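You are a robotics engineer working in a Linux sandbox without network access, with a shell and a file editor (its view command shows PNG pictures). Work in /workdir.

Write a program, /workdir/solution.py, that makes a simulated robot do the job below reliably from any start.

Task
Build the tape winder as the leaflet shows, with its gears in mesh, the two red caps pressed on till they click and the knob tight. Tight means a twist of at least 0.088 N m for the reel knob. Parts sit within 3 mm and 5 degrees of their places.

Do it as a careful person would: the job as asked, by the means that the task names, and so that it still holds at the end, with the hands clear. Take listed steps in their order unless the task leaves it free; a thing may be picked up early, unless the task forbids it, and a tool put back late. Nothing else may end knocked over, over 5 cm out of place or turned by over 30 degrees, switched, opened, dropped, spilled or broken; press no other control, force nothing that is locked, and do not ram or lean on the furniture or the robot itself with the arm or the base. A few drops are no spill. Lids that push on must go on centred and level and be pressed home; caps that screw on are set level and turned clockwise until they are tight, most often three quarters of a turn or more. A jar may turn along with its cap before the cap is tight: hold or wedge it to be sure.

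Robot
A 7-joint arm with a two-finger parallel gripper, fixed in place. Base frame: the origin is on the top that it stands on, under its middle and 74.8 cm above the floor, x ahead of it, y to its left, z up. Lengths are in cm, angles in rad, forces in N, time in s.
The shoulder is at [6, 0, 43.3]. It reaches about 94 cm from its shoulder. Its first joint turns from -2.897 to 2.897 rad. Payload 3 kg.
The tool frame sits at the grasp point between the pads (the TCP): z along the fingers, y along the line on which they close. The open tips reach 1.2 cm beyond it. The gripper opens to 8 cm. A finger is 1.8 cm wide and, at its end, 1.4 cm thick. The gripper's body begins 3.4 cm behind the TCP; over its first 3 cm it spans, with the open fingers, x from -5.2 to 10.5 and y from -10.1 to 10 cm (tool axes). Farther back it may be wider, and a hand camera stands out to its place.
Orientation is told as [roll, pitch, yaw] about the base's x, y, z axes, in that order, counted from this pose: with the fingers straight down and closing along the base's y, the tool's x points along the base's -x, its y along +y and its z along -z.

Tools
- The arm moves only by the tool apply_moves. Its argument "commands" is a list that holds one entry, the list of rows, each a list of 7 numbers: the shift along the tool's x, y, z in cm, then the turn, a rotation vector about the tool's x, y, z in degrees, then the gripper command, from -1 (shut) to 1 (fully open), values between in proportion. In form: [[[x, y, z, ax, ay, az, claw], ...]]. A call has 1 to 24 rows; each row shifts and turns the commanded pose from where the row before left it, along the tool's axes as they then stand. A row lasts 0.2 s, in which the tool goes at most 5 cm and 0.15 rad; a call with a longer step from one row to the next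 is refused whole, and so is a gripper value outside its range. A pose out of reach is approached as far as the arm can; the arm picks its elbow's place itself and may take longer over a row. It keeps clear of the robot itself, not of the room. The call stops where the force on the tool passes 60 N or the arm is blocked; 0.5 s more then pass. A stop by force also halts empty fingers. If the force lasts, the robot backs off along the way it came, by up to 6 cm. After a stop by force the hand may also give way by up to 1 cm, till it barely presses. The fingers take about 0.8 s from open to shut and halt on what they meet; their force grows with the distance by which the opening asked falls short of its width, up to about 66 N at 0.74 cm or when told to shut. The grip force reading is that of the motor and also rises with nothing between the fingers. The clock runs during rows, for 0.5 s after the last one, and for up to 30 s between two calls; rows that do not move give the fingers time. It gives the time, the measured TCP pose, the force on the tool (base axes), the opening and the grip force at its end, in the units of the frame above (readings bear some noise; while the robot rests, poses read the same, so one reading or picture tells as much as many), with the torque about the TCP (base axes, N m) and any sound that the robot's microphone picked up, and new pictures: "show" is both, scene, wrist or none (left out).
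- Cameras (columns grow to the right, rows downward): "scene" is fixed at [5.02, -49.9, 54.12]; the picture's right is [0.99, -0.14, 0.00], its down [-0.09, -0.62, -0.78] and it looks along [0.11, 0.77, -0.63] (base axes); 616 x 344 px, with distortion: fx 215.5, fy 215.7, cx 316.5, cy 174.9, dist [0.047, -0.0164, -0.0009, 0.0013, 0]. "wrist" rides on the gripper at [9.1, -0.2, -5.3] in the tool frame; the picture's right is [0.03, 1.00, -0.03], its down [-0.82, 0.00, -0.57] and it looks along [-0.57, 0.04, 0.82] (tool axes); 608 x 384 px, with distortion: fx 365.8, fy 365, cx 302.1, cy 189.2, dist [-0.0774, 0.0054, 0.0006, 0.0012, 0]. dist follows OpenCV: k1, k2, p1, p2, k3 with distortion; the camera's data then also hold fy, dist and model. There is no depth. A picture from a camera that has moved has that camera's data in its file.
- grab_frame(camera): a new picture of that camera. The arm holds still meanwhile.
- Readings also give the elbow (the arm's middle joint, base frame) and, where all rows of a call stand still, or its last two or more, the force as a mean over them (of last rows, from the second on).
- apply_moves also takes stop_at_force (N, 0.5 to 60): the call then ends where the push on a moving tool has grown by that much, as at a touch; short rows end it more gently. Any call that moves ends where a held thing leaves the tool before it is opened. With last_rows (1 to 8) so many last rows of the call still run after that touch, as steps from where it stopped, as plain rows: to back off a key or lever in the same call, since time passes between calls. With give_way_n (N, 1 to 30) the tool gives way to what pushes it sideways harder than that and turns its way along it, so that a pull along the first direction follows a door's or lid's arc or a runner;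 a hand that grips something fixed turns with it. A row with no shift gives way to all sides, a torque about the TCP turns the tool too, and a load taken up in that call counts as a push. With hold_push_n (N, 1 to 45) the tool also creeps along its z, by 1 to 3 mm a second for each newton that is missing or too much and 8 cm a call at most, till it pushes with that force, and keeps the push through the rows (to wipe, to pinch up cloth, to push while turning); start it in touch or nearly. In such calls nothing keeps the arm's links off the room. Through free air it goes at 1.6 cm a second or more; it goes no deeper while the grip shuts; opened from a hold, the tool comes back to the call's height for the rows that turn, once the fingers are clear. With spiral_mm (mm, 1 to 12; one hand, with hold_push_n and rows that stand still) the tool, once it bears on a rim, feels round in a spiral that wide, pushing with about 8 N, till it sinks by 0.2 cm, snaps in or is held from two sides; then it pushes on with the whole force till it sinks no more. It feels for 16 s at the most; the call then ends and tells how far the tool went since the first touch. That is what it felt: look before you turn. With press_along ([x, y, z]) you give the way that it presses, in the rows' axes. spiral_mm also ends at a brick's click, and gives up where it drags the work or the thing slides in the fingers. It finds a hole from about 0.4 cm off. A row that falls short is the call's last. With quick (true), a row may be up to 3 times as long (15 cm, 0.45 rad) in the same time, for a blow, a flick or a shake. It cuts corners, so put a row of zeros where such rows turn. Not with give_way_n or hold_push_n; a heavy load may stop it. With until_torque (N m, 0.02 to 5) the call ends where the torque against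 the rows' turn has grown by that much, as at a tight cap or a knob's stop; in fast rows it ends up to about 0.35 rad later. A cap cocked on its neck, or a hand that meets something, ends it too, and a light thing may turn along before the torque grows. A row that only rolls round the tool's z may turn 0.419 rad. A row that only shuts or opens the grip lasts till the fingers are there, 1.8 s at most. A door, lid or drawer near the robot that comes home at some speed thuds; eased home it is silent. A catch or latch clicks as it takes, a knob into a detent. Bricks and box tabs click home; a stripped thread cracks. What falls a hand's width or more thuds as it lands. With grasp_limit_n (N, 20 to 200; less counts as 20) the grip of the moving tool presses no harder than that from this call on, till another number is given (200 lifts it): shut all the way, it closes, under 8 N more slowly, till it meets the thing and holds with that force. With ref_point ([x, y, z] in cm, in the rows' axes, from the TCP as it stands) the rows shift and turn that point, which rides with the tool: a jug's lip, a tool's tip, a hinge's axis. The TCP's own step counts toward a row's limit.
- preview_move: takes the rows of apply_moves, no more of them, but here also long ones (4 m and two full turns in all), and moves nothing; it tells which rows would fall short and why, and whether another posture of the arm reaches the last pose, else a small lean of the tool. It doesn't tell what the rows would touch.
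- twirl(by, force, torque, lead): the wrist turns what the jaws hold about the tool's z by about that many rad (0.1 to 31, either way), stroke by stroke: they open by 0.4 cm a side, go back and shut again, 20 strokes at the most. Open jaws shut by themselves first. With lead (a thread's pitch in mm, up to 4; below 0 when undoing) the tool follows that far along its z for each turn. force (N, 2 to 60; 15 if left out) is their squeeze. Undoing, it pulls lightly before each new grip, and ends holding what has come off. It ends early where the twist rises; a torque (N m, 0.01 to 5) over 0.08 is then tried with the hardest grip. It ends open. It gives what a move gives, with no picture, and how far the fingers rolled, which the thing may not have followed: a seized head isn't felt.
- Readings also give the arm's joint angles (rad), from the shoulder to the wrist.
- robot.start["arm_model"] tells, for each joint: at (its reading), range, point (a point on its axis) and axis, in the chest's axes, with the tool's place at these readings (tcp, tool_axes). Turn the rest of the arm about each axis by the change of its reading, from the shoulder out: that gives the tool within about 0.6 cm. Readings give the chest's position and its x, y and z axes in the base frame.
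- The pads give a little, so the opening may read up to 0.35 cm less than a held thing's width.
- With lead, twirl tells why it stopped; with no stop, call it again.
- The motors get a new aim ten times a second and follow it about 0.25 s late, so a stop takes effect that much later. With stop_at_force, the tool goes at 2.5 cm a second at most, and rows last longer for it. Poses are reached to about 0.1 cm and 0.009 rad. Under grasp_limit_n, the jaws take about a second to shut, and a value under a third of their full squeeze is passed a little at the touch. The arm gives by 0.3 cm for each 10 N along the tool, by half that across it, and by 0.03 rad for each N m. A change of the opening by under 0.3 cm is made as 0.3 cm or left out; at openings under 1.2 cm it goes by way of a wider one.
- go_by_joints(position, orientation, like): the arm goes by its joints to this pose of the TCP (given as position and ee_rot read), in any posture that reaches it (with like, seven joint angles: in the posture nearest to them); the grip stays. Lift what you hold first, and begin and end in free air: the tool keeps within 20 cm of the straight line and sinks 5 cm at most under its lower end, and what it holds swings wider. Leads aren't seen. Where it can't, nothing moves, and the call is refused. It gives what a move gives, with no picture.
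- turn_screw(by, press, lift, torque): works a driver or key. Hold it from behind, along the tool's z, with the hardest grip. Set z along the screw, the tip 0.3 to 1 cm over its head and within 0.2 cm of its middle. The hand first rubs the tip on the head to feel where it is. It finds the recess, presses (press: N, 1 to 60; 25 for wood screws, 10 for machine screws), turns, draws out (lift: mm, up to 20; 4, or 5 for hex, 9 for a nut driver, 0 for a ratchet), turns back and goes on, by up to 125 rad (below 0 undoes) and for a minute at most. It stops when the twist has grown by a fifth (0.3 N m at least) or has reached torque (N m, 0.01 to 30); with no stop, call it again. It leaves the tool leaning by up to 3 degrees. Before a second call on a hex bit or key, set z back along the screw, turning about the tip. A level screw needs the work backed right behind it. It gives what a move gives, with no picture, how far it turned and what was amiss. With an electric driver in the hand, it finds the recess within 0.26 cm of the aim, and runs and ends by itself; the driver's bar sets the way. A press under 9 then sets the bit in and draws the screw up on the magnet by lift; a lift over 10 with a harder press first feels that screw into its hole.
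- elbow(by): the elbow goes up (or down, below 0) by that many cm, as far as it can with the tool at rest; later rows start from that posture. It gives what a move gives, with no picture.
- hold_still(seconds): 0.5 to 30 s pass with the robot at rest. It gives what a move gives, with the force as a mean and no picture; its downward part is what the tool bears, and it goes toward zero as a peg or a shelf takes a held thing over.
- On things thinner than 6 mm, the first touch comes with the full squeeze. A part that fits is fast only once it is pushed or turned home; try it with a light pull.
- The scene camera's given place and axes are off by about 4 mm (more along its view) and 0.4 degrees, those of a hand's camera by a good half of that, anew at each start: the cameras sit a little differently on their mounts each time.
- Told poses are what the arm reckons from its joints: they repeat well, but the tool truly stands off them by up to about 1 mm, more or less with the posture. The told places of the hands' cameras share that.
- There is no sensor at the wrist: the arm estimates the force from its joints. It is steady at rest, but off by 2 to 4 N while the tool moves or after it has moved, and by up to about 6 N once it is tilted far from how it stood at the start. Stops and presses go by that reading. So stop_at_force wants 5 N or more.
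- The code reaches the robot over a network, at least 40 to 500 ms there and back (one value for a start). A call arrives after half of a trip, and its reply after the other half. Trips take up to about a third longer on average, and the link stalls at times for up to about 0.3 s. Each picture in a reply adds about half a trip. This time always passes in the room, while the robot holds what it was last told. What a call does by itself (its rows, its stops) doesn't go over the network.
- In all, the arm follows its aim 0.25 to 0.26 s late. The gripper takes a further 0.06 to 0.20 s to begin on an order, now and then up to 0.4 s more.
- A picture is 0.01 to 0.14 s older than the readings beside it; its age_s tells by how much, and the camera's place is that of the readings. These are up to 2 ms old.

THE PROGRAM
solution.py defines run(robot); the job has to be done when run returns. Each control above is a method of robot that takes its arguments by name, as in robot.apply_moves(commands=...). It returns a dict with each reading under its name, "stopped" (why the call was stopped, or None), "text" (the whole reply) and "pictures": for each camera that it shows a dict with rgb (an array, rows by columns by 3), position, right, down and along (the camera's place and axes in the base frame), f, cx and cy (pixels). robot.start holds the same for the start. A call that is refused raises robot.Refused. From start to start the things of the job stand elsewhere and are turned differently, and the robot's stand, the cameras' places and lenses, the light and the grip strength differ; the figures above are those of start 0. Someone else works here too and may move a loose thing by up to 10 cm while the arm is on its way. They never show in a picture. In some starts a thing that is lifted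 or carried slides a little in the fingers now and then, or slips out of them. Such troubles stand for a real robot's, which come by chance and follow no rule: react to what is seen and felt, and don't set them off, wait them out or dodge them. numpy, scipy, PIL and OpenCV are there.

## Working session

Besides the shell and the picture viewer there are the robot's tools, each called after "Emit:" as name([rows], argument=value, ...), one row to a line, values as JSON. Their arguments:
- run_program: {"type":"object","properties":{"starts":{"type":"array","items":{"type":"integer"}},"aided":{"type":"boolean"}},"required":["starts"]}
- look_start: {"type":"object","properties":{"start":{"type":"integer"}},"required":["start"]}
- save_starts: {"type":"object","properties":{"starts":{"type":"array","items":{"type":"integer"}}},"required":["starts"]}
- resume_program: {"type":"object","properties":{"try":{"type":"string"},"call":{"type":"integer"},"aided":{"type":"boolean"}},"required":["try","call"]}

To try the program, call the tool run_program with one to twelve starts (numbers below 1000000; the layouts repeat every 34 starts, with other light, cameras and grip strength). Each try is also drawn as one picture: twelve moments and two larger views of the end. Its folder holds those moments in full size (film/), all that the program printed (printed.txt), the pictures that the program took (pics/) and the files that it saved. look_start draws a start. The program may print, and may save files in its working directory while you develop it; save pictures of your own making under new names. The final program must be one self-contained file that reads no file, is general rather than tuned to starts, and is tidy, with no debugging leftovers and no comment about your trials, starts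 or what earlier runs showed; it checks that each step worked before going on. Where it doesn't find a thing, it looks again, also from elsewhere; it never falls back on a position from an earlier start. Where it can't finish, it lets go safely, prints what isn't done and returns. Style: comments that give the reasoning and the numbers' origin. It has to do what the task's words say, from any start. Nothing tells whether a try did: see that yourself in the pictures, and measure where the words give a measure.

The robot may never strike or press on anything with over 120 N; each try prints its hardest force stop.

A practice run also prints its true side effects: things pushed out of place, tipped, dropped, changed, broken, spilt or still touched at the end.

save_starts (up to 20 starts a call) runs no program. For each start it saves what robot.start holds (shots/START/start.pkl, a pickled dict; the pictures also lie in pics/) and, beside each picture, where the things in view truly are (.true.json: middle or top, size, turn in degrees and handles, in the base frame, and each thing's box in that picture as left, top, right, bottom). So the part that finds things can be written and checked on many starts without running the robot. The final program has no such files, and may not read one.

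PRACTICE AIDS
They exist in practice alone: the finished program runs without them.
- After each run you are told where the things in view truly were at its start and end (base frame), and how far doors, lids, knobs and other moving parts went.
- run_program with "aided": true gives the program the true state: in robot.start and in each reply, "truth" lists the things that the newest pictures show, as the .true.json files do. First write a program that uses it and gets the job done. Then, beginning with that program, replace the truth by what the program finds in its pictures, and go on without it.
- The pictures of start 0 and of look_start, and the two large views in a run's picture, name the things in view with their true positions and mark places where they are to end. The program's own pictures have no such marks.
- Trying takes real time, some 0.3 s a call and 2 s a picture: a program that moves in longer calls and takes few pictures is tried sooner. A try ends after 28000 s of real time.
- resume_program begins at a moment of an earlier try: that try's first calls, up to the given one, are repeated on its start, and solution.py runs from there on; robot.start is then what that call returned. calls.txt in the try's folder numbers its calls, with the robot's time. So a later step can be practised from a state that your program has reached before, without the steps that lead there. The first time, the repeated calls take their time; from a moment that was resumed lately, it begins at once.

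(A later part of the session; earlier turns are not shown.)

```bash
cd /workdir && cat dev/build.sh && dev/build.sh && wc -l solution.py && sed -n 1,520p solution.py
```

```text
#!/bin/bash
cd /workdir
if [ $# = 0 ]; then cat src/[a-z]_*.py | grep -v '#DBG$' > solution.py; else cat src/[a-z]_*.py "$@" > solution.py; fi
python3 -c "import ast;ast.parse(open('solution.py').read())" && wc -l solution.py
1788 solution.py
1788 solution.py
"""Builds the tape winder as its leaflet shows.

The hand camera is calibrated on the winder's base. Every part is then found by its colour,
measured by fitting its drawing to the edges in the pictures, taken, measured again between the
fingers and lowered on to its spindle under a force stop. Units are cm, rad and N.
"""
import itertools
from dataclasses import dataclass, replace

import cv2
import numpy as np
from scipy.spatial.transform import Rotation

# ---------------------------------------------------------------------------------------------
# Poses and pictures
# ---------------------------------------------------------------------------------------------

X, Y, Z = np.eye(3)
FINGERS_DOWN = np.diag([-1.0, 1.0, -1.0])   # the tool's axes at roll = pitch = yaw = 0


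def turn(vector):
    return Rotation.from_rotvec(vector).as_matrix()


def turn_vector(matrix):
    return Rotation.from_matrix(matrix).as_rotvec()


def tool_axes(roll, pitch, yaw):
    return Rotation.from_euler("xyz", [roll, pitch, yaw]).as_matrix() @ FINGERS_DOWN


def norm(v):
    return np.linalg.norm(v, axis=-1)


def unit(v):
    return v / np.maximum(norm(v), 1e-12)[..., None]


def wrap(angle, period=2 * np.pi):
    return (angle + period / 2) % period - period / 2


class Pose:
    """A frame: its axes are the columns of R, its origin is p."""

    def __init__(self, R=np.eye(3), p=(0, 0, 0)):
        self.R, self.p = np.array(R, float), np.array(p, float)

    def __matmul__(self, other):
        return Pose(self.R @ other.R, self.R @ other.p + self.p)

    def inv(self):
        return Pose(self.R.T, -self.R.T @ self.p)

    def out(self, points):
        return np.asarray(points, float) @ self.R.T + self.p

    def into(self, points):
        return (np.asarray(points, float) - self.p) @ self.R

    def shifted(self, by):
        return Pose(self.R, self.p + by)

    def toward(self, other, share):
        swing = turn(share * turn_vector(other.R @ self.R.T))
        return Pose(swing @ self.R, self.p + share * (other.p - self.p))

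    def angle_to(self, other):
        return norm(turn_vector(other.R @ self.R.T))

    @property
    def yaw(self):
        return np.arctan2(self.R[1, 0], self.R[0, 0])

    @property
    def tilt(self):
        return np.arccos(np.clip(self.R[2, 2], -1, 1))


class View:
    """A picture with its camera. `mount` is the camera's true pose in its told one; all views of
    the hand camera share that object, so that a calibration also corrects the earlier ones."""

    def __init__(self, picture, mount=Pose(), tool=None, opening=8.0):
        self.rgb = np.ascontiguousarray(picture["rgb"])
        self.image = cv2.GaussianBlur(self.rgb.astype(np.float32), (0, 0), 0.6)
        axes = np.column_stack([picture["right"], picture["down"], picture["along"]])
        self.told = Pose(turn(turn_vector(axes)), picture["position"])
        self.focal = np.array([picture["f"], picture.get("fy", picture["f"])])
        self.middle = np.array([picture["cx"], picture["cy"]])
        self.dist = np.array(picture.get("dist", np.zeros(5)), float)
        self.mount, self.tool, self.opening = mount, tool, opening
        self.held = None        # the thing between the fingers, which hides what is behind it
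        self.likenesses = {}

    @property
    def camera(self):
        return self.told @ self.mount

    def project(self, points):
        q = self.camera.into(points)
        depth = np.maximum(q[..., 2], 1e-2)
        x, y = q[..., 0] / depth, q[..., 1] / depth
        k1, k2, p1, p2, k3 = self.dist
        x, y = np.clip(x, -4, 4), np.clip(y, -4, 4)
        rr = np.minimum(x * x + y * y, 4.0)     # the lens model folds back outside the picture
        gain = 1 + rr * (k1 + rr * (k2 + rr * k3))
        bent = [x * gain + 2 * p1 * x * y + p2 * (rr + 2 * x * x),
                y * gain + 2 * p2 * x * y + p1 * (rr + 2 * y * y)]
        return np.stack(bent, -1) * self.focal + self.middle

    def on_level(self, pixel, height):
        """The point at that height which the pixel shows."""
        lens = np.array([[self.focal[0], 0, self.middle[0]],
                         [0, self.focal[1], self.middle[1]], [0, 0, 1]])
        flat = cv2.undistortPoints(np.array([[pixel]], float), lens, self.dist)[0, 0]
        ray = self.camera.R @ [*flat, 1.0]
        return self.camera.p + ray * (height - self.camera.p[2]) / min(ray[2], -1e-3)

    def framed(self, pixels, border=3):
        return np.all((pixels > border) & (pixels < np.array(self.rgb.shape[1::-1]) - 1 - border), -1)


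def sample(image, pixels, method=cv2.INTER_LINEAR):
    """The image's values at a table of pixel places."""
    pixels = pixels.astype(np.float32)
    return cv2.remap(image, pixels[..., 0], pixels[..., 1], method, borderMode=cv2.BORDER_REPLICATE)


# ---------------------------------------------------------------------------------------------
# Drawings: every thing is a stack of upright cylinders and prisms
# ---------------------------------------------------------------------------------------------

SPACING = 0.12      # between the points of an edge: about 3 pixels at working distance


def line(a, b, spacing=SPACING):
    """Points along an edge. Each row holds the point and the edge's direction."""
    a, b = np.array(a, float), np.array(b, float)
    n = max(1, round(norm(b - a) / spacing))
    return np.c_[a + np.outer((np.arange(n) + 0.5) / n, b - a), np.tile(unit(b - a), (n, 1))]


def loop(corners, z, spacing=SPACING):
    return np.vstack([line([*a, z], [*b, z], spacing) for a, b in zip(corners, np.roll(corners, -1, 0))])


def ring(radius, z, at=(0, 0)):
    a = np.linspace(0, 2 * np.pi, int(2 * np.pi * radius / SPACING) + 1, endpoint=False)
    c, s = np.cos(a), np.sin(a)
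    return np.c_[at[0] + radius * c, at[1] + radius * s, 0 * a + z, -s, c, 0 * a]


def oblong(x0, x1, half_width):
    return np.array([[x0, -half_width], [x1, -half_width], [x1, half_width], [x0, half_width]])


def square(side):
    return oblong(-side / 2, side / 2, side / 2)


def cogs(count, *widths):
    """Outline with so many cogs, one of them on the x axis. Their width is given at some radii."""
    flank = [(r, np.arcsin(width / 2 / r)) for r, width in widths]
    cog = [(r, -a) for r, a in flank] + flank[::-1]
    return np.array([[r * np.cos(a + at), r * np.sin(a + at)]
                     for at in np.arange(count) * 2 * np.pi / count for r, a in cog])


def teeth(count):
    pitch = 0.125 * count       # the gears' module is 2.5 mm
    return cogs(count, (pitch - 0.315, 0.42), (pitch, 0.34), (pitch + 0.247, 0.125))


class Cylinder:
    SKIN = 0.012    # taken off in sight tests, so that a solid doesn't hide its own visible edges

    def __init__(self, radius, z0, z1, at=(0, 0)):
        self.radius, self.z0, self.z1, self.at = radius, z0, z1, np.array(at, float)
        self.rims = np.vstack([ring(radius, z0, at), ring(radius, z1, at)])

    def edges(self, eye):
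        away = eye[:2] - self.at
        if norm(away) < 1.05 * self.radius:
            return self.rims
        grazing = np.arctan2(away[1], away[0]) + np.array([-1, 1]) * np.arccos(self.radius / norm(away))
        sides = self.at + self.radius * np.c_[np.cos(grazing), np.sin(grazing)]
        return np.vstack([self.rims] + [line([*q, self.z0], [*q, self.z1]) for q in sides])

    def span(self, points, eye):
        """From which share to which the lines from the points to the eye run in the cylinder."""
        start, way = points[:, :2] - self.at, eye - points
        aa = np.maximum((way[:, :2] ** 2).sum(1), 1e-12)
        nearest = -(start * way[:, :2]).sum(1) / aa
        half = np.sqrt(np.maximum(nearest ** 2 - ((start ** 2).sum(1) - (self.radius - self.SKIN) ** 2) / aa, 0))
        rise = np.where(abs(way[:, 2]) < 1e-9, 1e-9, way[:, 2])
        faces = (np.array([[self.z0 + self.SKIN], [self.z1 - self.SKIN]]) - points[:, 2]) / rise
        return (np.maximum(np.maximum(nearest - half, faces.min(0)), 0),
                np.minimum(np.minimum(nearest + half, faces.max(0)), 1))

    def hides(self, points, eye):
        enter, leave = self.span(points, eye)
        return leave > enter


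class Prism(Cylinder):
    """Its outline has one radius in each direction from its middle."""

    def __init__(self, corners, z0, z1, spacing=SPACING):
        at = corners.mean(0)
        super().__init__(norm(corners - at).max(), z0, z1, at)
        self.corners = corners
        self.rims = np.vstack([loop(corners, z0, spacing), loop(corners, z1, spacing)])
        self.uprights = np.array([line([*q, z0], [*q, z1], 1.5 * spacing) for q in corners])
        sides = unit(np.roll(corners, -1, 0) - corners)
        self.after = np.c_[sides[:, 1], -sides[:, 0]]       # outward normals beside each corner
        self.before = np.roll(self.after, 1, 0)
        outline = loop(corners, 0, 0.02)[:, :2] - at
        bearings = np.arctan2(outline[:, 1], outline[:, 0])
        self.bearings, self.radii = np.sort(bearings), norm(outline)[np.argsort(bearings)]

    def edges(self, eye):
        away = eye[:2] - self.corners
        sharp = (self.before * self.after).sum(1) < 0.3
        grazed = (self.before * away).sum(1) * (self.after * away).sum(1) < 0
        return np.vstack([self.rims, self.uprights[sharp | grazed].reshape(-1, 6)])

    def hides(self, points, eye):
        enter, leave = self.span(points, eye)
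        hidden = leave > enter
        shares = np.linspace(enter[hidden], leave[hidden], 14, axis=1)[..., None]
        q = (points[hidden, None] + shares * (eye - points[hidden, None]))[..., :2] - self.at
        limit = np.interp(np.arctan2(q[..., 1], q[..., 0]), self.bearings, self.radii)
        hidden[hidden] = (norm(q) < limit - self.SKIN).any(1)
        return hidden


class Shape:
    """Solids, and marks on their faces such as the mouths of holes."""

    def __init__(self, solids, marks=()):
        self.solids, self.marks = solids, list(marks)
        self.height = max(s.z1 for s in solids)
        walls = np.vstack([np.c_[s.rims[:, :2], np.full(len(s.rims), z)] for s in solids
                           for z in np.linspace(s.z0, s.z1, int((s.z1 - s.z0) / 0.5) + 2)])
        self.cloud = walls[np.unique(np.round(walls / 0.3), axis=0, return_index=True)[1]]
        self.middle = (self.cloud.max(0) + self.cloud.min(0)) / 2
        self.radius = norm((self.cloud - self.middle)[:, :2]).max()


@dataclass(eq=False)
class Thing:
    """A drawing at a place and a size."""
    shape: Shape
    pose: Pose
    scale: float

    def at(self, pose):
        return Thing(self.shape, pose, self.scale)

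    def around(self, middle, R):
        """The thing with its middle there and these axes."""
        return self.at(Pose(R, middle - R @ self.shape.middle * self.scale))

    def flipped(self):
        return self.around(self.middle, self.pose.R @ turn(np.pi * X))

    def place(self, points):
        return self.pose.out(np.asarray(points) * self.scale)

    def local(self, points):
        return self.pose.into(points) / self.scale

    @property
    def cloud(self):
        return self.place(self.shape.cloud)

    @property
    def middle(self):
        return self.place(self.shape.middle)

    def hides(self, points, eye):
        points, eye = self.local(points), self.local(eye)
        return np.any([s.hides(points, eye) for s in self.shape.solids], 0)

    def seen_edges(self, view, others=()):
        """Points and directions of the edges that the view should show."""
        eye = view.camera.p
        edges = np.vstack([s.edges(self.local(eye)) for s in self.shape.solids] + self.shape.marks)
        points, directions = self.place(edges[:, :3]), edges[:, 3:] @ self.pose.R.T
        seen = view.framed(view.project(points)) & ~behind_fingers(view, points)
        for thing in filter(None, (self, view.held, *others)):
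            seen[seen] = ~thing.hides(points[seen], eye)
        return points[seen], directions[seen]

    def silhouette(self, view):
        mask = np.zeros(view.rgb.shape[:2], np.uint8)
        for solid in self.shape.solids:
            pixels = np.round(view.project(self.place(solid.rims[:, :3]))).astype(np.int32)
            cv2.fillConvexPoly(mask, cv2.convexHull(pixels), 1)
        return mask > 0


TIP = 1.2           # the fingertips reach so far beyond the TCP
PAD = 1.85          # the pads' length from the fingertips, as the hand camera shows it


def finger_boxes(opening):
    """Low and high corners, in the tool's frame, of boxes round the fingers. These are 1.8 by
    1.4 cm at their ends and thicken toward the hand."""
    boxes = []
    for z0, z1, half, thick in ((0.2, TIP, 0.9, 1.6), (-1.0, 0.2, 0.95, 2.1), (-3.4, -1.0, 1.05, 2.7)):
        inner, outer = opening / 2, opening / 2 + thick
        boxes += [[[-half, inner, z0], [half, outer, z1]], [[-half, -outer, z0], [half, -inner, z1]]]
    return np.array(boxes)


def lines_cross(points, eye, boxes):
    """Which of the lines from the points to the eye run through one of the boxes."""
    way = (eye - points)[:, None, None]
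    shares = (boxes - points[:, None, None]) / np.where(abs(way) < 1e-9, 1e-9, way)
    return (np.maximum(shares.min(2).max(-1), 0) < np.minimum(shares.max(2).min(-1), 1)).any(1)


def behind_fingers(view, points):
    # The millimetre of margin keeps the fingers' own outline from being taken for a part's.
    boxes = finger_boxes(view.opening) + [[-0.1], [0.1]]
    return lines_cross(view.tool.into(points), view.tool.into(view.camera.p), boxes)


# ---------------------------------------------------------------------------------------------
# The kit. Measured from close pictures and given for a base plate 20 cm long; all of it scales
# with the plate. The base's x runs from the crank to the roller, its y toward the leaflet.
# ---------------------------------------------------------------------------------------------

CRANK_PIN, IDLER_PIN, REEL_PIN, ROLLER_PIN = (-6.192, 0), (-2.13, 0), (0.93, 0), (7.609, -1.602)
PIN_TOPS = {CRANK_PIN: 5.75, IDLER_PIN: 3.35, REEL_PIN: 7.8, ROLLER_PIN: 6.55}
PLATE_TOP = 1.4
BOARD_MIDDLE, BOARD_THICKNESS = np.array([0, -4.8, 0]), 0.82


def spindle(at, shoulder, tip_radius):
    return [Cylinder(0.776, 1.54, 1.57, at), Cylinder(0.394, 1.57, shoulder, at),
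            Cylinder(tip_radius, shoulder + 0.1, PIN_TOPS[at] - 0.08, at)]


def bored(solids, *radii):
    return Shape(solids, [ring(r, z) for r in radii for z in (0, solids[-1].z1)])


def gear(count, height):
    return bored([Prism(teeth(count), 0, 0.985), Cylinder(1.045, 0.985, 2.39),
                  Prism(square(1.385), 2.39, height)], 0.43)


BASE = Shape([Prism(oblong(-9.969, 9.969, 4.418), 0.35, 1.325, 0.3),
              *spindle(CRANK_PIN, 5.0, 0.277), *spindle(IDLER_PIN, 2.59, 0.277), *spindle(REEL_PIN, 7.02, 0.25),
              Cylinder(0.693, 1.42, 3.77, ROLLER_PIN), Cylinder(0.394, 3.77, 6.48, ROLLER_PIN)])


@dataclass
class Grip:
    """Where the pads can bear on a part."""
    width: float
    tips: float         # height of the fingertips over its foot: 2 mm clear of what is under them
    flats: tuple = ()   # bearings in degrees along which the pads may close; any if there are none
    at: tuple = (0, 0)
    reach: float = 0    # height up to which the pads have to reach


@dataclass(eq=False)
class Kind:
    name: str
    colour: str
    shape: Shape
    grips: list         # it is mounted by the first; the others serve to move it or to stand it up
    period: float = 0   # degrees of spin after which it is the same again; 0 if it is round
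    two_faced: bool = False     # it may go on either way up

    @property
    def spins(self):
        """The spins that have to be tried when it is sought, 2.5 mm apart at its rim."""
        return np.arange(0, np.radians(self.period) or 1e-3, 0.25 / self.shape.radius)


QUARTERS = (0, 90, 180, 270)
GAPS = tuple(range(15, 360, 30))    # across two gaps of a small gear, each pad bears on two teeth
LARGE_GEAR = Kind("large gear", "white", gear(20, 3.39),
                  [Grip(1.4, 2.65, QUARTERS), Grip(2.1, 1.2), Grip(5.45, 0.18)], 90)
REEL_GEAR = Kind("reel gear", "blue", gear(12, 3.99),
                 [Grip(1.4, 2.65, QUARTERS), Grip(2.1, 1.2), Grip(3.4, 0.18, GAPS)], 90)
IDLER = Kind("idler gear", "yellow", bored([Prism(teeth(12), 0, 0.985)], 0.43),
             [Grip(3.4, 0.18, GAPS)], 30, two_faced=True)
CAP = Kind("red cap", "red", Shape([Cylinder(0.746, 0, 1.04)], [ring(0.3, 0)]), [Grip(1.5, 0.18)])
CRANK = Kind("crank", "black",
             Shape([Cylinder(1.342, 0, 0.98), Prism(oblong(-3.66, -1.1, 0.63), 0, 0.75),
                    Cylinder(0.69, 1.05, 3.42, (-3.0, 0))], [loop(square(1.48), z) for z in (0, 0.98)]),
             [Grip(2.7, 0.18, (90, 270)), Grip(1.4, 1.6, at=(-3.0, 0)), Grip(2.7, 0.18)], 360)
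ROLLER = Kind("guide roller", "brass",
              bored([Cylinder(1.085, 0, 0.27), Cylinder(0.79, 0.27, 1.92), Cylinder(1.085, 1.92, 2.19)], 0.43),
              [Grip(2.2, 0.18, reach=2.0)], two_faced=True)     # held by its lower rim alone, it rolls
LOWER_FLANGE = Kind("lower flange", "orange",
                    Shape([Cylinder(2.785, 0, 0.28), Cylinder(1.186, 0.28, 1.685)],
                          [loop(square(1.485), z) for z in (0, 1.685)]),
                    [Grip(2.4, 0.45), Grip(5.6, -0.3)], 90)
COIL = Kind("tape coil", "black", bored([Cylinder(2.39, 0, 1.335)], 1.25, 1.39),
            [Grip(4.8, 0.22)], two_faced=True)
UPPER_FLANGE = Kind("upper flange", "teal",
                    bored([Cylinder(2.785, 0, 0.28), Cylinder(0.975, 0.28, 1.28)], 0.425),
                    [Grip(2.0, 0.45), Grip(5.6, -0.3)])
KNOB = Kind("reel knob", "black",       # its ribs show only in the outline of its foot
            Shape([Prism(cogs(18, (1.31, 0.28), (1.4, 0.19)), 0, 0.001), Cylinder(1.33, 0.001, 1.28)], [ring(0.3, 0)]),
            [Grip(2.75, 0.2)], 20)
KINDS = (LARGE_GEAR, REEL_GEAR, IDLER, CAP, CRANK, ROLLER, LOWER_FLANGE, COIL, UPPER_FLANGE, KNOB)


@dataclass(eq=False)
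class Step:
    kind: Kind
    pin: tuple
    seat: float         # height of the part's foot over the board once it is home


# The leaflet's pictures 2 to 10, in their order.
STEPS = (Step(LARGE_GEAR, CRANK_PIN, 1.6), Step(REEL_GEAR, REEL_PIN, 1.6),
         Step(IDLER, IDLER_PIN, 1.6), Step(CAP, IDLER_PIN, 2.65),
         Step(ROLLER, ROLLER_PIN, 3.8), Step(CRANK, CRANK_PIN, 4.0), Step(CAP, CRANK_PIN, 5.05),
         Step(LOWER_FLANGE, REEL_PIN, 4.0), Step(COIL, REEL_PIN, 4.3),
         Step(UPPER_FLANGE, REEL_PIN, 5.7), Step(KNOB, REEL_PIN, 7.1))


# ---------------------------------------------------------------------------------------------
# Fitting drawings to pictures
# ---------------------------------------------------------------------------------------------

COARSE_TO_FINE = (7, 5, 3.5, 2.5, 1.5, 1.5)     # pixels within which edges are sought, round by round
FINE = (3, 2, 1.5, 1.5)
FAR_TO_FINE = (24, 20, 16, 13, 10, 8) + COARSE_TO_FINE
# Of a thing's edges 40 to 80% show in a picture; a drawing laid on something else gets up to 30%.
# Where a thing is known to be, a fair share is enough.
FAIR, CONVINCING, SURE = 0.25, 0.34, 0.48


def match_edges(view, points, directions, reach):
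    """Seeks a colour step across each edge point. Gives how many pixels off it lies, how distinct
    it is (0 to 1), and how many pixels a shift of the point by a cm along each axis would make."""
    if not len(points):
        return np.zeros(0), np.zeros(0), np.zeros((0, 3))
    pixels = view.project(points)
    slopes = (view.project(points[:, None] + 0.01 * np.eye(3)) - pixels[:, None]) * 100
    along = unit(np.einsum("ni,nij->nj", directions, slopes))
    across = np.c_[-along[:, 1], along[:, 0]]
    offsets = np.arange(-reach - 1, reach + 1.01, 0.5)
    track = pixels[:, None] + across[:, None] * offsets[:, None]
    left, right = (sample(view.image, track + side * along[:, None], cv2.INTER_CUBIC) for side in (-1, 1))
    profile = (left + right) / 2
    step = norm(profile[:, 2:] - profile[:, :-2])
    peaks = (step[:, 1:-1] >= step[:, :-2]) & (step[:, 1:-1] > step[:, 2:])
    # An edge that crosses the track aslant also differs from left to right, and isn't this one.
    aslant = norm(left - right)[:, 2:-2]
    distinct = peaks * step[:, 1:-1] ** 2 / (step[:, 1:-1] ** 2 + aslant ** 2 + 7.0 ** 2)
    best = (distinct * step[:, 1:-1] ** 0.25 * np.exp(-(offsets[2:-2] / reach) ** 2)).argmax(1)
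    rows = np.arange(len(points))
    a, b, c = (step[rows, best + k] for k in range(3))
    miss = offsets[best + 2] + np.clip(0.25 * (a - c) / np.minimum(a - 2 * b + c, -1e-6), -0.25, 0.25)
    return miss, distinct[rows, best], np.einsum("nij,nj->ni", slopes, across)


def robust_step(slopes, misses, weights, reach, prior_slopes, prior_misses):
    """Least squares in which edges far from the consensus count little. The prior's rows come in
    standard deviations; one edge point is worth about one pixel, as neighbours share their errors."""
    step = np.zeros(slopes.shape[1])
    for width in (0.6, 0.4, 0.25, 0.25):
        w = weights / (1 + ((misses - slopes @ step) / (width * reach)) ** 2)
        step = np.linalg.solve(slopes.T @ (slopes * w[:, None]) + prior_slopes.T @ prior_slopes,
                               slopes.T @ (w * misses) + prior_slopes.T @ prior_misses)
    return step


def fit(thing, views, play, reaches=COARSE_TO_FINE, others=(), axes=np.eye(3)):
    """Moves a thing on to its edges in the views. `play` tells how far off it is expected to be:
    three shifts along `axes` and three turns about them."""
    first = thing.pose
    stiffness = np.kron(np.eye(2), axes.T) / np.array(play, float)[:, None]
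    for reach in reaches:
        rows = []
        for view in views:
            points, directions = thing.seen_edges(view, others)
            miss, weight, slope = match_edges(view, points, directions, reach)
            rows.append(np.c_[slope, np.cross(points - thing.pose.p, slope), miss, weight])
        rows = np.vstack(rows)
        back = np.r_[first.p - thing.pose.p, turn_vector(first.R @ thing.pose.R.T)]
        step = robust_step(rows[:, :6], rows[:, 6], rows[:, 7], reach, stiffness, stiffness @ back)
        thing = thing.at(Pose(turn(step[3:]) @ thing.pose.R, thing.pose.p + step[:3]))
    return thing


def matches(thing, view, others=()):
    """How well the view bears out each point of a thing's edges, from 0 to 1."""
    miss, weight, _ = match_edges(view, *thing.seen_edges(view, others), 2)
    return weight * np.exp(-(miss / 0.8) ** 2)


def support(thing, views, others=()):
    """Which share of a thing's edges the views bear out."""
    points = np.concatenate([matches(thing, view, others) for view in views])
    return points.sum() / max(len(points), 20)


def calibrate(base, views):
    """Fits the base's pose, the kit's scale and the camera's seat on its mount together. The views
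    need different turns and leans of the hand, or the last can't be told from the first."""
    mount = views[0].mount
    # The mount is said to be off by some 2.5 mm and a quarter degree; the base lies level.
    stiffness = np.diag(1 / np.array([3, 3, 1, 0.003, 0.003, 0.2, 0.05] + [0.25] * 3 + [0.005] * 3))
    for reach in FAR_TO_FINE:
        rows = []
```

```bash
cd /workdir && sed -n 520,960p solution.py
```

```text
        rows = []
        for view in views:
            points, directions = base.seen_edges(view)
            miss, weight, slope = match_edges(view, points, directions, reach)
            arm, camera = points - base.pose.p, view.camera
            rows.append(np.c_[slope, np.cross(arm, slope), (arm * slope).sum(1), -slope @ camera.R,
                              -np.cross(points - camera.p, slope) @ camera.R, miss, weight])
        rows = np.vstack(rows)
        back = np.r_[0, 0, 0, np.cross(base.pose.R[:, 2], Z), 0, -mount.p, -turn_vector(mount.R)]
        step = robust_step(rows[:, :13], rows[:, 13], rows[:, 14], reach, stiffness, stiffness @ back)
        base = Thing(BASE, Pose(turn(step[3:6]) @ base.pose.R, base.pose.p + step[:3]), base.scale * (1 + step[6]))
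        moved = mount @ Pose(turn(step[10:]), step[7:10])
        mount.R, mount.p = moved.R, moved.p
    return base


# ---------------------------------------------------------------------------------------------
# Finding things
# ---------------------------------------------------------------------------------------------

def spot_base(view, about=0.0, board_share=0.6):
    """The base's rough pose, turned by less than a right angle from `about`. On a plan drawn from
    the picture it is a green oblong near the back edge of a larger blue one, the board."""
    cell = 0.5
    grid = np.arange(-100, 100, cell)
    pixels = view.project(np.dstack([*np.meshgrid(grid, grid), np.full((len(grid),) * 2, 1.5)]))
    shown = view.framed(pixels)
    r, g, b = np.log(sample(view.image, pixels) + 10).transpose(2, 0, 1)
    green, blue = (tint - np.median(tint[shown]) for tint in (g - (r + b) / 2, b - r))
    layers = np.float32(np.dstack([green.clip(-0.03, 0.15), blue.clip(-0.05, 0.2), shown]) * shown[..., None])
    u, v = np.meshgrid(np.arange(0, 110, cell), np.arange(-45, 55, cell))
    best = (-1, None)
    for yaw in about + np.radians(np.arange(-90, 90, 3)):
        frame = Pose(turn(Z * yaw))
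        plan = sample(layers, (frame.out(np.dstack([u, v, 0 * u]))[..., :2] - grid[0]) / cell)

        def mean(du, dv, length, width):
            sums = cv2.blur(plan, (int(length / cell) | 1, int(width / cell) | 1))
            sums = np.roll(sums, (-int(dv / cell), -int(du / cell)), (0, 1))
            return sums[..., :2] / np.maximum(sums[..., 2:], 0.5)

        plate = mean(0, 0, 19, 8.5) - (mean(0, 6.5, 19, 2) + mean(0, -6.5, 19, 2)
                                       + mean(12.5, 0, 2, 8) + mean(-12.5, 0, 2, 8)) / 4
        board = mean(0, -5, 62, 28) - (mean(0, 12, 58, 3) + mean(0, -21.5, 58, 3)
                                       + mean(35, -5, 3, 26) + mean(-35, -5, 3, 26)) / 4
        score = (plate[..., 0] + board_share * board[..., 1]) * ((u > 35) & (u < 72) & (v > -22) & (v < 38))
        k = np.unravel_index(score.argmax(), score.shape)
        if score[k] > best[0]:
            best = (score[k], Pose(frame.R, frame.out([u[k], v[k], 0.3])))
    return best[1]


def plan(views, layers, points, hiders=()):
    """The mean of what the views show at a table of points; `layers` holds an image for each view."""
    total, count = 0, 1e-6
    for view, layer in zip(views, layers):
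        pixels = view.project(points)
        shown = view.framed(pixels)
        shown[shown] = ~behind_fingers(view, points[shown])
        for thing in hiders:
            shown[shown] = ~thing.hides(points[shown], view.camera.p)
        total = total + np.atleast_3d(sample(layer, pixels)) * shown[..., None]
        count = count + shown[..., None]
    return np.float32(total / count), count[..., 0] > 0.5


def grid(xs, ys, z):
    return np.dstack([*np.meshgrid(xs, ys), np.full((len(ys), len(xs)), z)])


def measure_board(views, bench):
    """The board's low and high corner in the base's frame, and its colour. Its edges lie where its
    blue gives way most sharply to the bench's warm grey."""
    images = [view.image for view in views]
    colours, shown = plan(views, images, bench.out(grid(np.arange(-28, 29), np.arange(-17, 8), 0)))
    board_colour, reaches = np.median(colours[shown], 0), []
    for side, expected, half in ((np.pi, 32, 12), (-np.pi / 2, 14.4, 28), (0, 32, 12), (np.pi / 2, 14.4, 28)):
        outward = expected + np.arange(-3.5, 3.5, 0.1)
        frame = bench @ Pose(turn(Z * side), BOARD_MIDDLE)
        colours, shown = plan(views, images, frame.out(grid(outward, np.arange(-half, half, 0.5), 0)))
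        warmth = np.log(colours + 10) @ [1.3, 0, -1]
        steps = np.clip(warmth[:, 4:] - warmth[:, :-4], -0.2, 0.2) * shown[:, 4:] * shown[:, :-4]
        reaches.append(outward[2 + steps.sum(0).argmax()])
    return BOARD_MIDDLE + [[-reaches[0], -reaches[1], -BOARD_THICKNESS], [*reaches[2:], 0]], board_colour


def measure_leaflet(views, bench):
    """How clearly the sheet's lower edge shows, its middle in the bench's frame, and its length. It
    is a bright margin behind a line of shadow, 38 to 46 cm long."""
    cell = 0.2
    us, vs = np.arange(-50, 50, cell), np.arange(10.4, 40, cell)
    colours, shown = plan(views, [view.image for view in views], bench.out(grid(us, vs, -0.26)))
    layers = np.float32(np.dstack([np.log(colours[..., 0] + 10), shown]))
    lines = []
    for yaw in np.radians(np.arange(-26, 26, 0.5)):
        points = Pose(turn(Z * yaw)).out(grid(np.arange(-45, 45), np.arange(2, 30, cell), -BOARD_THICKNESS))
        light, seen = sample(layers, (points[..., :2] - [us[0], vs[0]]) / cell).transpose(2, 0, 1)
        seen = seen[3:] * seen[:-3] > 0.99
        steps = np.clip(light[3:] - light[:-3], -0.3, 0.3) * seen
        # The printed lines farther up the sheet are steps too, but there is no bare bench before them.
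        score = cv2.blur(steps - np.roll(cv2.blur(abs(steps), (1, 11)), 11, 0), (43, 1)).max(1)
        k = score.argmax()
        lines.append((score[k], yaw, points[k], (steps[k] - 0.15) * seen[k]))
    clarity, yaw, points, evidence = max(lines, key=lambda t: t[0])
    # Where an end is out of sight several stretches fit about equally well, and all of them count.
    sums = {(a, b): evidence[a:b + 1].sum() for a in range(52) for b in range(a + 38, min(a + 47, 90))}
    ends = np.array([stretch for stretch, total in sums.items() if total > max(sums.values()) - 0.2])
    left, right = points[ends.min()], points[ends.max()]
    return clarity, Pose(turn(Z * yaw), (left + right) / 2), norm(right - left) + 2


# In degrees, with the board taken as grey. From light to light they stray by up to 12.
HUES = {"red": 5, "orange": 22, "brass": 36, "yellow": 42, "teal": 182, "blue": 221}


def likeness(view, colour, board_colour):
    """How much each pixel looks like that colour, from 0 to 1."""
    if colour not in view.likenesses:
        rgb = (view.image + 5) / (board_colour + 5)
        chroma = rgb @ np.exp(2j * np.pi / 3 * np.arange(3)) / rgb.max(-1)
        vivid = np.clip((abs(chroma) - 0.22) / 0.12, 0, 1)
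        if colour in HUES:
            like = vivid * np.clip((24 - abs(wrap(np.angle(chroma, deg=True) - HUES[colour], 360))) / 8, 0, 1)
        else:
            # Black and white are judged against some 10 cm round about, which takes out the arm's shadow.
            grey = view.image.mean(-1)
            size = int(10 * view.focal[0] / max(view.camera.p[2], 10) / 4) | 1
            ground = cv2.resize(cv2.medianBlur(np.uint8(grey[::4, ::4]), size), grey.shape[::-1])
            contrast = np.log((grey + 10) / (ground + 10.0))
            like = (1 - vivid) * np.clip((contrast - 0.05 if colour == "white" else -contrast - 0.15) / 0.25, 0, 1)
        view.likenesses[colour] = np.float32(like)
    return view.likenesses[colour]


def edge_bearings(image):
    """Each pixel's edge as a complex number: its size tells how distinct the edge is, and its angle
    is twice the bearing along it, so that it doesn't matter which side is the brighter."""
    slopes = (cv2.Sobel(image, -1, 1, 0) + 1j * cv2.Sobel(image, -1, 0, 1)) / 4
    return -(slopes ** 2).sum(-1) / ((abs(slopes) ** 2).sum(-1) + 12.0 ** 2)


def patch_weights(thing, view):
    """Weights that sum to 1 over a thing's silhouette, and to -1 over a band of 5 mm round it."""
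    inside = thing.silhouette(view)
    size = int(view.focal[0] / norm(thing.middle - view.camera.p)) | 1
    band = (cv2.dilate(np.uint8(inside), np.ones((size, size))) > 0) & ~inside
    return np.float32(inside / max(inside.sum(), 1) - band / max(band.sum(), 1))


def slide(thing, views, features, shifts, others):
    """The thing at that one of the shifts where its edges and its patch of colour match the views
    best, and how well they do."""
    score = 0
    for view, feature in zip(views, features):
        points, directions = thing.seen_edges(view, others)
        if len(points) < 10:
            continue
        pixels = view.project(points)
        bearings = (unit(view.project(points + 0.01 * directions) - pixels) @ [1, 1j]) ** 2 / len(points)
        template = np.zeros(feature.shape, np.float32)
        template[..., 2] = 0.5 * patch_weights(thing, view)
        columns, rows = np.round(pixels).astype(int).T
        np.add.at(template[..., :2], (rows, columns), np.c_[bearings.real, bearings.imag])
        moves = view.project(thing.middle + shifts) - view.project(thing.middle)
        pad = int(abs(moves).max()) + 2
        x, y, w, h = cv2.boundingRect(np.uint8(template[..., 2] != 0))
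        window = cv2.getRectSubPix(feature, (w + 2 * pad, h + 2 * pad), (x + (w - 1) / 2, y + (h - 1) / 2))
        score = score + sample(cv2.matchTemplate(window, template[y:y + h, x:x + w], cv2.TM_CCORR),
                               (moves + pad)[None])[0]
    return np.max(score), thing.at(thing.pose.shifted(shifts[np.argmax(score)]))


# ---------------------------------------------------------------------------------------------
# The arm
# ---------------------------------------------------------------------------------------------

SHOULDER = np.array([6, 0, 43.3])
CREEP = 1.5         # cm a second where the hand may meet something: a hard knock is some 45 N for each


class Trouble(Exception):
    """A step didn't work out; the text says how."""


class Linkage:
    """The arm's kinematics as the robot tells them, for many postures at once."""

    def __init__(self, start):
        model = start["arm_model"]
        chest = Pose(np.transpose(start["chest axes"]), start["chest position"])
        self.at, self.range = np.array(model["at"]), np.array(model["range"])
        self.points, self.axes = chest.out(model["point"]), unit(np.array(model["axis"]) @ chest.R.T)
        self.tool = Pose(tool_axes(*start["ee_rot"]), start["position"])

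    def forward(self, joints):
        """Points on the joints' axes, these axes, and the tool's axes and place."""
        R, p = np.tile(np.eye(3), (len(joints), 1, 1)), np.zeros((len(joints), 3))
        points, axes = [], []
        for point, axis, angle in zip(self.points, self.axes, (joints - self.at).T):
            points.append(R @ point + p)
            axes.append(R @ axis)
            R = R @ turn(np.outer(angle, axis))
            p = points[-1] - R @ point
        return np.stack(points, 1), np.stack(axes, 1), R @ self.tool.R, R @ self.tool.p + p

    def postures(self, poses, swivel=0.0, near=None):
        """Joint angles for the poses, and which poses they reach. The spare freedom is spent on
        staying `near` a posture, as the robot does in rows, or else on keeping the forearm untwisted
        and the third joint at `swivel` (above 0 the elbow leans to the right)."""
        goal_R, goal_p = np.array([q.R for q in poses]), np.array([q.p for q in poses])
        low, high = self.range[:, 0] + 0.04, self.range[:, 1] - 0.04
        low[3] = 0.5        # the elbow is straight at 0.47
        liked = np.array([0, 0.5, swivel, 2.2, 0, 0.4, 0]) if near is None else near
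        low, high = np.minimum(low, liked), np.maximum(high, liked)     # the robot itself goes right to its limits
        liking = np.array([0, 0, 0.3, 0, 0.05, 0, 0]) * (near is None)
        joints = np.tile(liked, (len(poses), 1))
        if near is None:
            bearing = np.arctan2(goal_p[:, 1] - SHOULDER[1], goal_p[:, 0] - SHOULDER[0])
            yaw, roll = np.arctan2(-goal_R[:, 0, 1], goal_R[:, 1, 1]), self.range[6].mean()
            joints[:, 0], joints[:, 6] = bearing - swivel, roll + wrap(bearing - yaw - roll)
        for _ in range(45):
            points, axes, R, p = self.forward(joints)
            # A radian weighs as much as 30 cm.
            error = np.c_[goal_p - p, 30 * turn_vector(goal_R @ R.transpose(0, 2, 1))]
            slopes = np.concatenate([np.cross(axes, p[:, None] - points), 30 * axes], 2)
            pull = (slopes @ error[..., None])[..., 0] + liking * (liked - joints)
            damping = np.ones_like(joints) * (0.3 + 4 * norm(error)[:, None]) + liking
            for _ in range(2):      # the second time with the joints held that press on their limits
                matrix = slopes @ slopes.transpose(0, 2, 1) + damping[..., None] * np.eye(7)
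                step = np.linalg.solve(matrix, pull[..., None])[..., 0]
                damping = damping + 1e7 * ((joints <= low) & (step < 0) | (joints >= high) & (step > 0))
            joints = np.clip(joints + step / np.maximum(1, abs(step).max(1) / 0.4)[:, None], low, high)
        return joints, norm(error) < 0.06


class Arm:
    """Moves the tool and keeps the newest readings."""

    def __init__(self, robot):
        self.robot, self.linkage, self.mount = robot, Linkage(robot.start), Pose()
        self.claw, self.sounds = 1.0, ""
        self.note(robot.start)
        self.aim = self.pose        # the commanded pose, from which rows count
        self.camera = self.pose.inv() @ View(robot.start["pictures"]["wrist"]).told

    def note(self, reply):
        self.pose = Pose(tool_axes(*reply["ee_rot"]), reply["position"])
        self.joints, self.opening = np.array(reply["joint angles"]), reply["gripper_width"]
        self.sounds += " " + str(reply.get("heard", ""))
        self.reply = reply

    @property
    def grips(self):
        """Whether the pads bear on something. Idle, the motor reads up to 0.2 N; the thinnest grip is 1.3 cm."""
        return self.reply["gripper_force"] > 0.7 and self.opening > 0.6

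    def look(self):
        picture = self.robot.grab_frame(camera="wrist")["pictures"]["wrist"]
        return View(picture, self.mount, self.pose, self.opening)

    @property
    def false_alarm(self):
        """Whether the robot stopped for a lost part while the fingers are only set to a width. So
        lightly held, a part is taken for lost when it merely gives."""
        return "left the tool" in str(self.reply["stopped"]) and self.claw > -1

    def glide(self, goal, speed=12.0, **options):
        """Goes straight to the goal at about so many cm a second. Tells whether nothing stopped it."""
        count = int(max(norm(goal.p - self.aim.p) / (0.2 * speed), self.aim.angle_to(goal) / 0.12) + 0.999)
        return (self.follow([self.aim.toward(goal, (k + 1) / count) for k in range(count)], **options)
                or self.false_alarm and self.glide(goal, speed, **options))

    def follow(self, poses, **options):
        """Goes through the poses, one a row. Tells whether nothing stopped it."""
        rows = []
        for pose in poses:
            step, self.aim = self.aim.inv() @ pose, pose
            rows.append(np.r_[step.p, np.degrees(turn_vector(step.R)), self.claw].tolist())
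        for first in range(0, len(rows), 24):
            self.note(self.robot.apply_moves(commands=[rows[first:first + 24]], **options))
            if self.reply["stopped"] or "out of reach" in self.reply["text"]:
                self.aim = self.pose
                return False
        if "hold_push_n" in options:        # the push has moved the aim along the tool
            self.aim = self.aim @ Pose(p=Z * self.aim.into(self.pose.p)[2])
        return True

    def stir(self, radius, twist, push):
        """Circles out to the radius and back, twisting to and fro, while it pushes along the tool."""
        self.follow([self.aim @ Pose(turn(Z * twist * np.sin(2 * a)), turn(Z * 5 * a) @ X * radius * np.sin(a))
                     for a in np.linspace(0, np.pi, 25)[1:]], hold_push_n=push)

    def ease(self, goal, speed, **options):
        """Glides to the goal and makes up for how far the arm now stands off its aim. That comes
        from friction, so it holds only while the arm goes on in the same direction."""
        return self.glide(goal @ self.pose.inv() @ self.aim, speed, **options)

    def roll(self, angle, stride=0.3, **options):
        """Turns about the tool's z by so much a row; above zero that is clockwise from above."""
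        angles = np.linspace(0, angle, int(abs(angle) / stride) + 2)[1:]
        return self.follow([self.aim @ Pose(turn(Z * a)) for a in angles], **options)

    def swing(self, goal, joints):
        """Goes by the joints to the goal in the given posture. Tells whether nothing stopped it."""
        angles = Rotation.from_matrix(goal.R @ FINGERS_DOWN).as_euler("xyz")
        self.note(self.robot.go_by_joints(position=goal.p.tolist(), orientation=angles.tolist(), like=joints.tolist()))
        self.aim = self.pose if self.reply["stopped"] else goal
        return not self.reply["stopped"] or self.false_alarm and self.swing(goal, joints)

    def trace(self, goal, joints):
        """Goes the same way in rows. With 0.04 rad for all joints together, a row is under 4 cm long."""
        count = int(abs(joints - self.joints).sum() / 0.04) + 2
        _, _, R, p = self.linkage.forward(np.linspace(self.joints, joints, count)[1:])
        return self.follow([Pose(*q) for q in zip(R, p)]) and self.glide(goal)

    def jaws(self, opening, **options):
        self.claw = float(np.clip(opening / 4 - 1, -1, 1))
        self.note(self.robot.apply_moves(commands=[[[0, 0, 0, 0, 0, 0, self.claw]] * 2], **options))


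# ---------------------------------------------------------------------------------------------
# Keeping clear of things
# ---------------------------------------------------------------------------------------------

# The hand's body in the tool's frame: 20 cm long, slimmer toward the fingers, with a block on its back.
HAND_BOXES = np.array([[[-2.2, -10.3, -5.4], [2.2, 10.3, -3.4]], [[-3.2, -10.4, -12.6], [3.2, 10.4, -5.4]],
                       [[-5.3, -3.0, -9.0], [-2.2, 3.0, -3.9]]])
# The robot's own mounting plate, the turntable under it, the arm's foot and the mast, in its frame.
STAND_BOXES = np.array([[[-20, -13.3, 7], [14.8, 24, 10.2]], [[-9, -9, -1], [9, 9, 7]],
                        [[-10, -7.5, 10], [13, 7.5, 24]], [[-19, 12, 10], [-12, 19, 100]]])
# In the base's frame, with some cm to spare: the wall shelves over the back of the bench, and the
# bench beyond the board's far end, where other things lie.
FURNITURE_BOXES = np.array([[[-90, 15, 58], [90, 60, 130]], [[39.5, -25, -1], [80, 25, 5.5]]])
LEAFLET_LEAN = 0.55             # it leans back so far on its prop
SWIVELS = (0.15, 0.7, -0.4)     # the elbow is best a little on the side away from the shelves


def box_gaps(points, boxes):
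    """Distance from each point to the nearest of the boxes; below zero inside one."""
    nearest = np.full(points.shape[:-1], np.inf)
    for low, high in boxes:
        beyond = np.maximum(low - points, points - high)
        nearest = np.minimum(nearest, norm(np.maximum(beyond, 0)) + np.minimum(beyond.max(-1), 0))
    return nearest


def box_points(boxes, spacing):
    grids = [np.meshgrid(*[np.linspace(a, b, int((b - a) / spacing) + 2) for a, b in zip(*box)]) for box in boxes]
    return np.vstack([np.reshape(grid, (3, -1)).T for grid in grids])


class Room:
    """What is known to stand round the arm."""

    def __init__(self, arm, base):
        self.arm, self.base = arm, base
        self.bench = base.pose      # the frame of the bench's fittings: where the base first stood
        # Until they are measured, the board is taken to be everywhere and the leaflet to run along
        # all of its back edge.
        self.board = np.array([[-60, -40, -BOARD_THICKNESS], [60, 40, 0]], float)
        self.leaflet, self.leaflet_width = Pose(p=(0, 11, -BOARD_THICKNESS)), 76.0
        self.loose = []         # (kind, thing) of the parts that lie about
        self.mounted = {}       # step: thing
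        self.held = None        # the thing between the fingers, in the tool's frame
        x, y, z = arm.camera.p
        self.body = np.vstack([HAND_BOXES, [[[x - 1.6, y - 2.4, z - 3.0], [x + 2.4, y + 2.4, z + 1.0]],
                                            [[2, y - 1.5, z - 5.0], [x, y + 1.5, z - 0.3]]]])

    @property
    def winder(self):
        return [self.base, *self.mounted.values()]

    @property
    def things(self):
        return self.winder + [thing for _, thing in self.loose]

    @property
    def floors(self):
        """The bench, the board and the base's plate, each as a frame and a box in it."""
        return [(self.bench, np.array([[-90, -30, -9], [90, 60, -BOARD_THICKNESS]])), (self.bench, self.board),
                (self.base.pose, np.array([[-10, -4.5, 0], [10, 4.5, PLATE_TOP]]) * self.base.scale)]

    def move_base(self, pose):
        """Notes where the base now stands, with all that is on it."""
        move = pose @ self.base.pose.inv()
        self.base = self.base.at(pose)
        self.mounted = {step: thing.at(move @ thing.pose) for step, thing in self.mounted.items()}

    def floor_gaps(self, points):
        return np.min([box_gaps(frame.into(points), [box]) for frame, box in self.floors], 0)

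    def floor_under(self, points, margin=0.0):
        """The height of what lies under the points, or within the margin beside them."""
        heights = self.bench.p[2] - BOARD_THICKNESS
        for frame, box in self.floors:
            over = box_gaps(frame.into(points)[..., :2], [box[:, :2]]) < margin
            heights = np.where(over, self.bench.p[2] + box[1, 2], heights)
        return heights

    def wall_gaps(self, points):
        """Distance of points from the furniture, the leaflet and the robot's stand."""
        local = self.bench.into(points)
        x, y, z = np.moveaxis(self.leaflet.into(local), -1, 0)
        leaflet = np.max([abs(x) - self.leaflet_width / 2, z - 29,
                          z * np.sin(LEAFLET_LEAN) - y * np.cos(LEAFLET_LEAN)], 0)
        return np.min([box_gaps(local, FURNITURE_BOXES), box_gaps(points, STAND_BOXES), leaflet], 0)

    def hand_gaps(self, poses, opening, held=None, target=None):
        """For each tool pose: how far the fingers and what they hold stay from all things but their
        target, how far from the floors, and how far the rest of the hand stays from anything."""
        R, p = np.array([q.R for q in poses]), np.array([q.p for q in poses])

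        def gaps(boxes, points, things):
            cloud = np.vstack([thing.cloud for thing in things])
            cloud = cloud[norm(cloud[:, None] - p).min(1) < norm(points).max() + 2]
            points = points @ R.transpose(0, 2, 1) + p[:, None]
            return (np.c_[box_gaps((cloud - p[:, None]) @ R, boxes), self.wall_gaps(points)].min(1),
                    self.floor_gaps(points).min(1))

        fingers = finger_boxes(opening)
        points, body = box_points(fingers, 0.6), box_points(self.body, 2.5)
        if held:
            fingers = np.vstack([fingers, [[held.cloud.min(0), held.cloud.max(0)]]])
            points = np.vstack([points, held.cloud[::3]])
        # Round the shoulder the arm itself is a post of 12 cm radius.
        around = body @ R.transpose(0, 2, 1) + p[:, None] - SHOULDER
        trunk = norm(around - around[..., 2:].clip(-18, 3) * Z).min(1) - 12
        return np.array([*gaps(fingers, points, [thing for thing in self.things if thing is not target]),
                         np.min([*gaps(self.body, body, self.things), trunk], 0)])

    def arm_gaps(self, joints):
        """For each posture, how far the links stay from everything. They are taken as balls."""
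        points, axes, R, p = self.arm.linkage.forward(joints)
        elbow, wrist, back = points[:, 3], points[:, 4], -R[:, :, 2]
        balls = [(p + 15 * back, 5), (p + 21 * back, 5), (p + 26 * back, 4.5), (wrist, 6),
                 ((2 * wrist + elbow) / 3, 7), ((wrist + 2 * elbow) / 3, 8), (points[:, 2], 7),
                 (elbow + 5 * axes[:, 3], 7), (elbow - 5 * axes[:, 3], 7)]
        middles, radii = np.stack([b[0] for b in balls], 1), np.array([b[1] for b in balls])
        return (np.minimum(self.wall_gaps(middles), self.floor_gaps(middles) - 2) - radii).min(1)

    def reachable(self, poses, margin=1):
```

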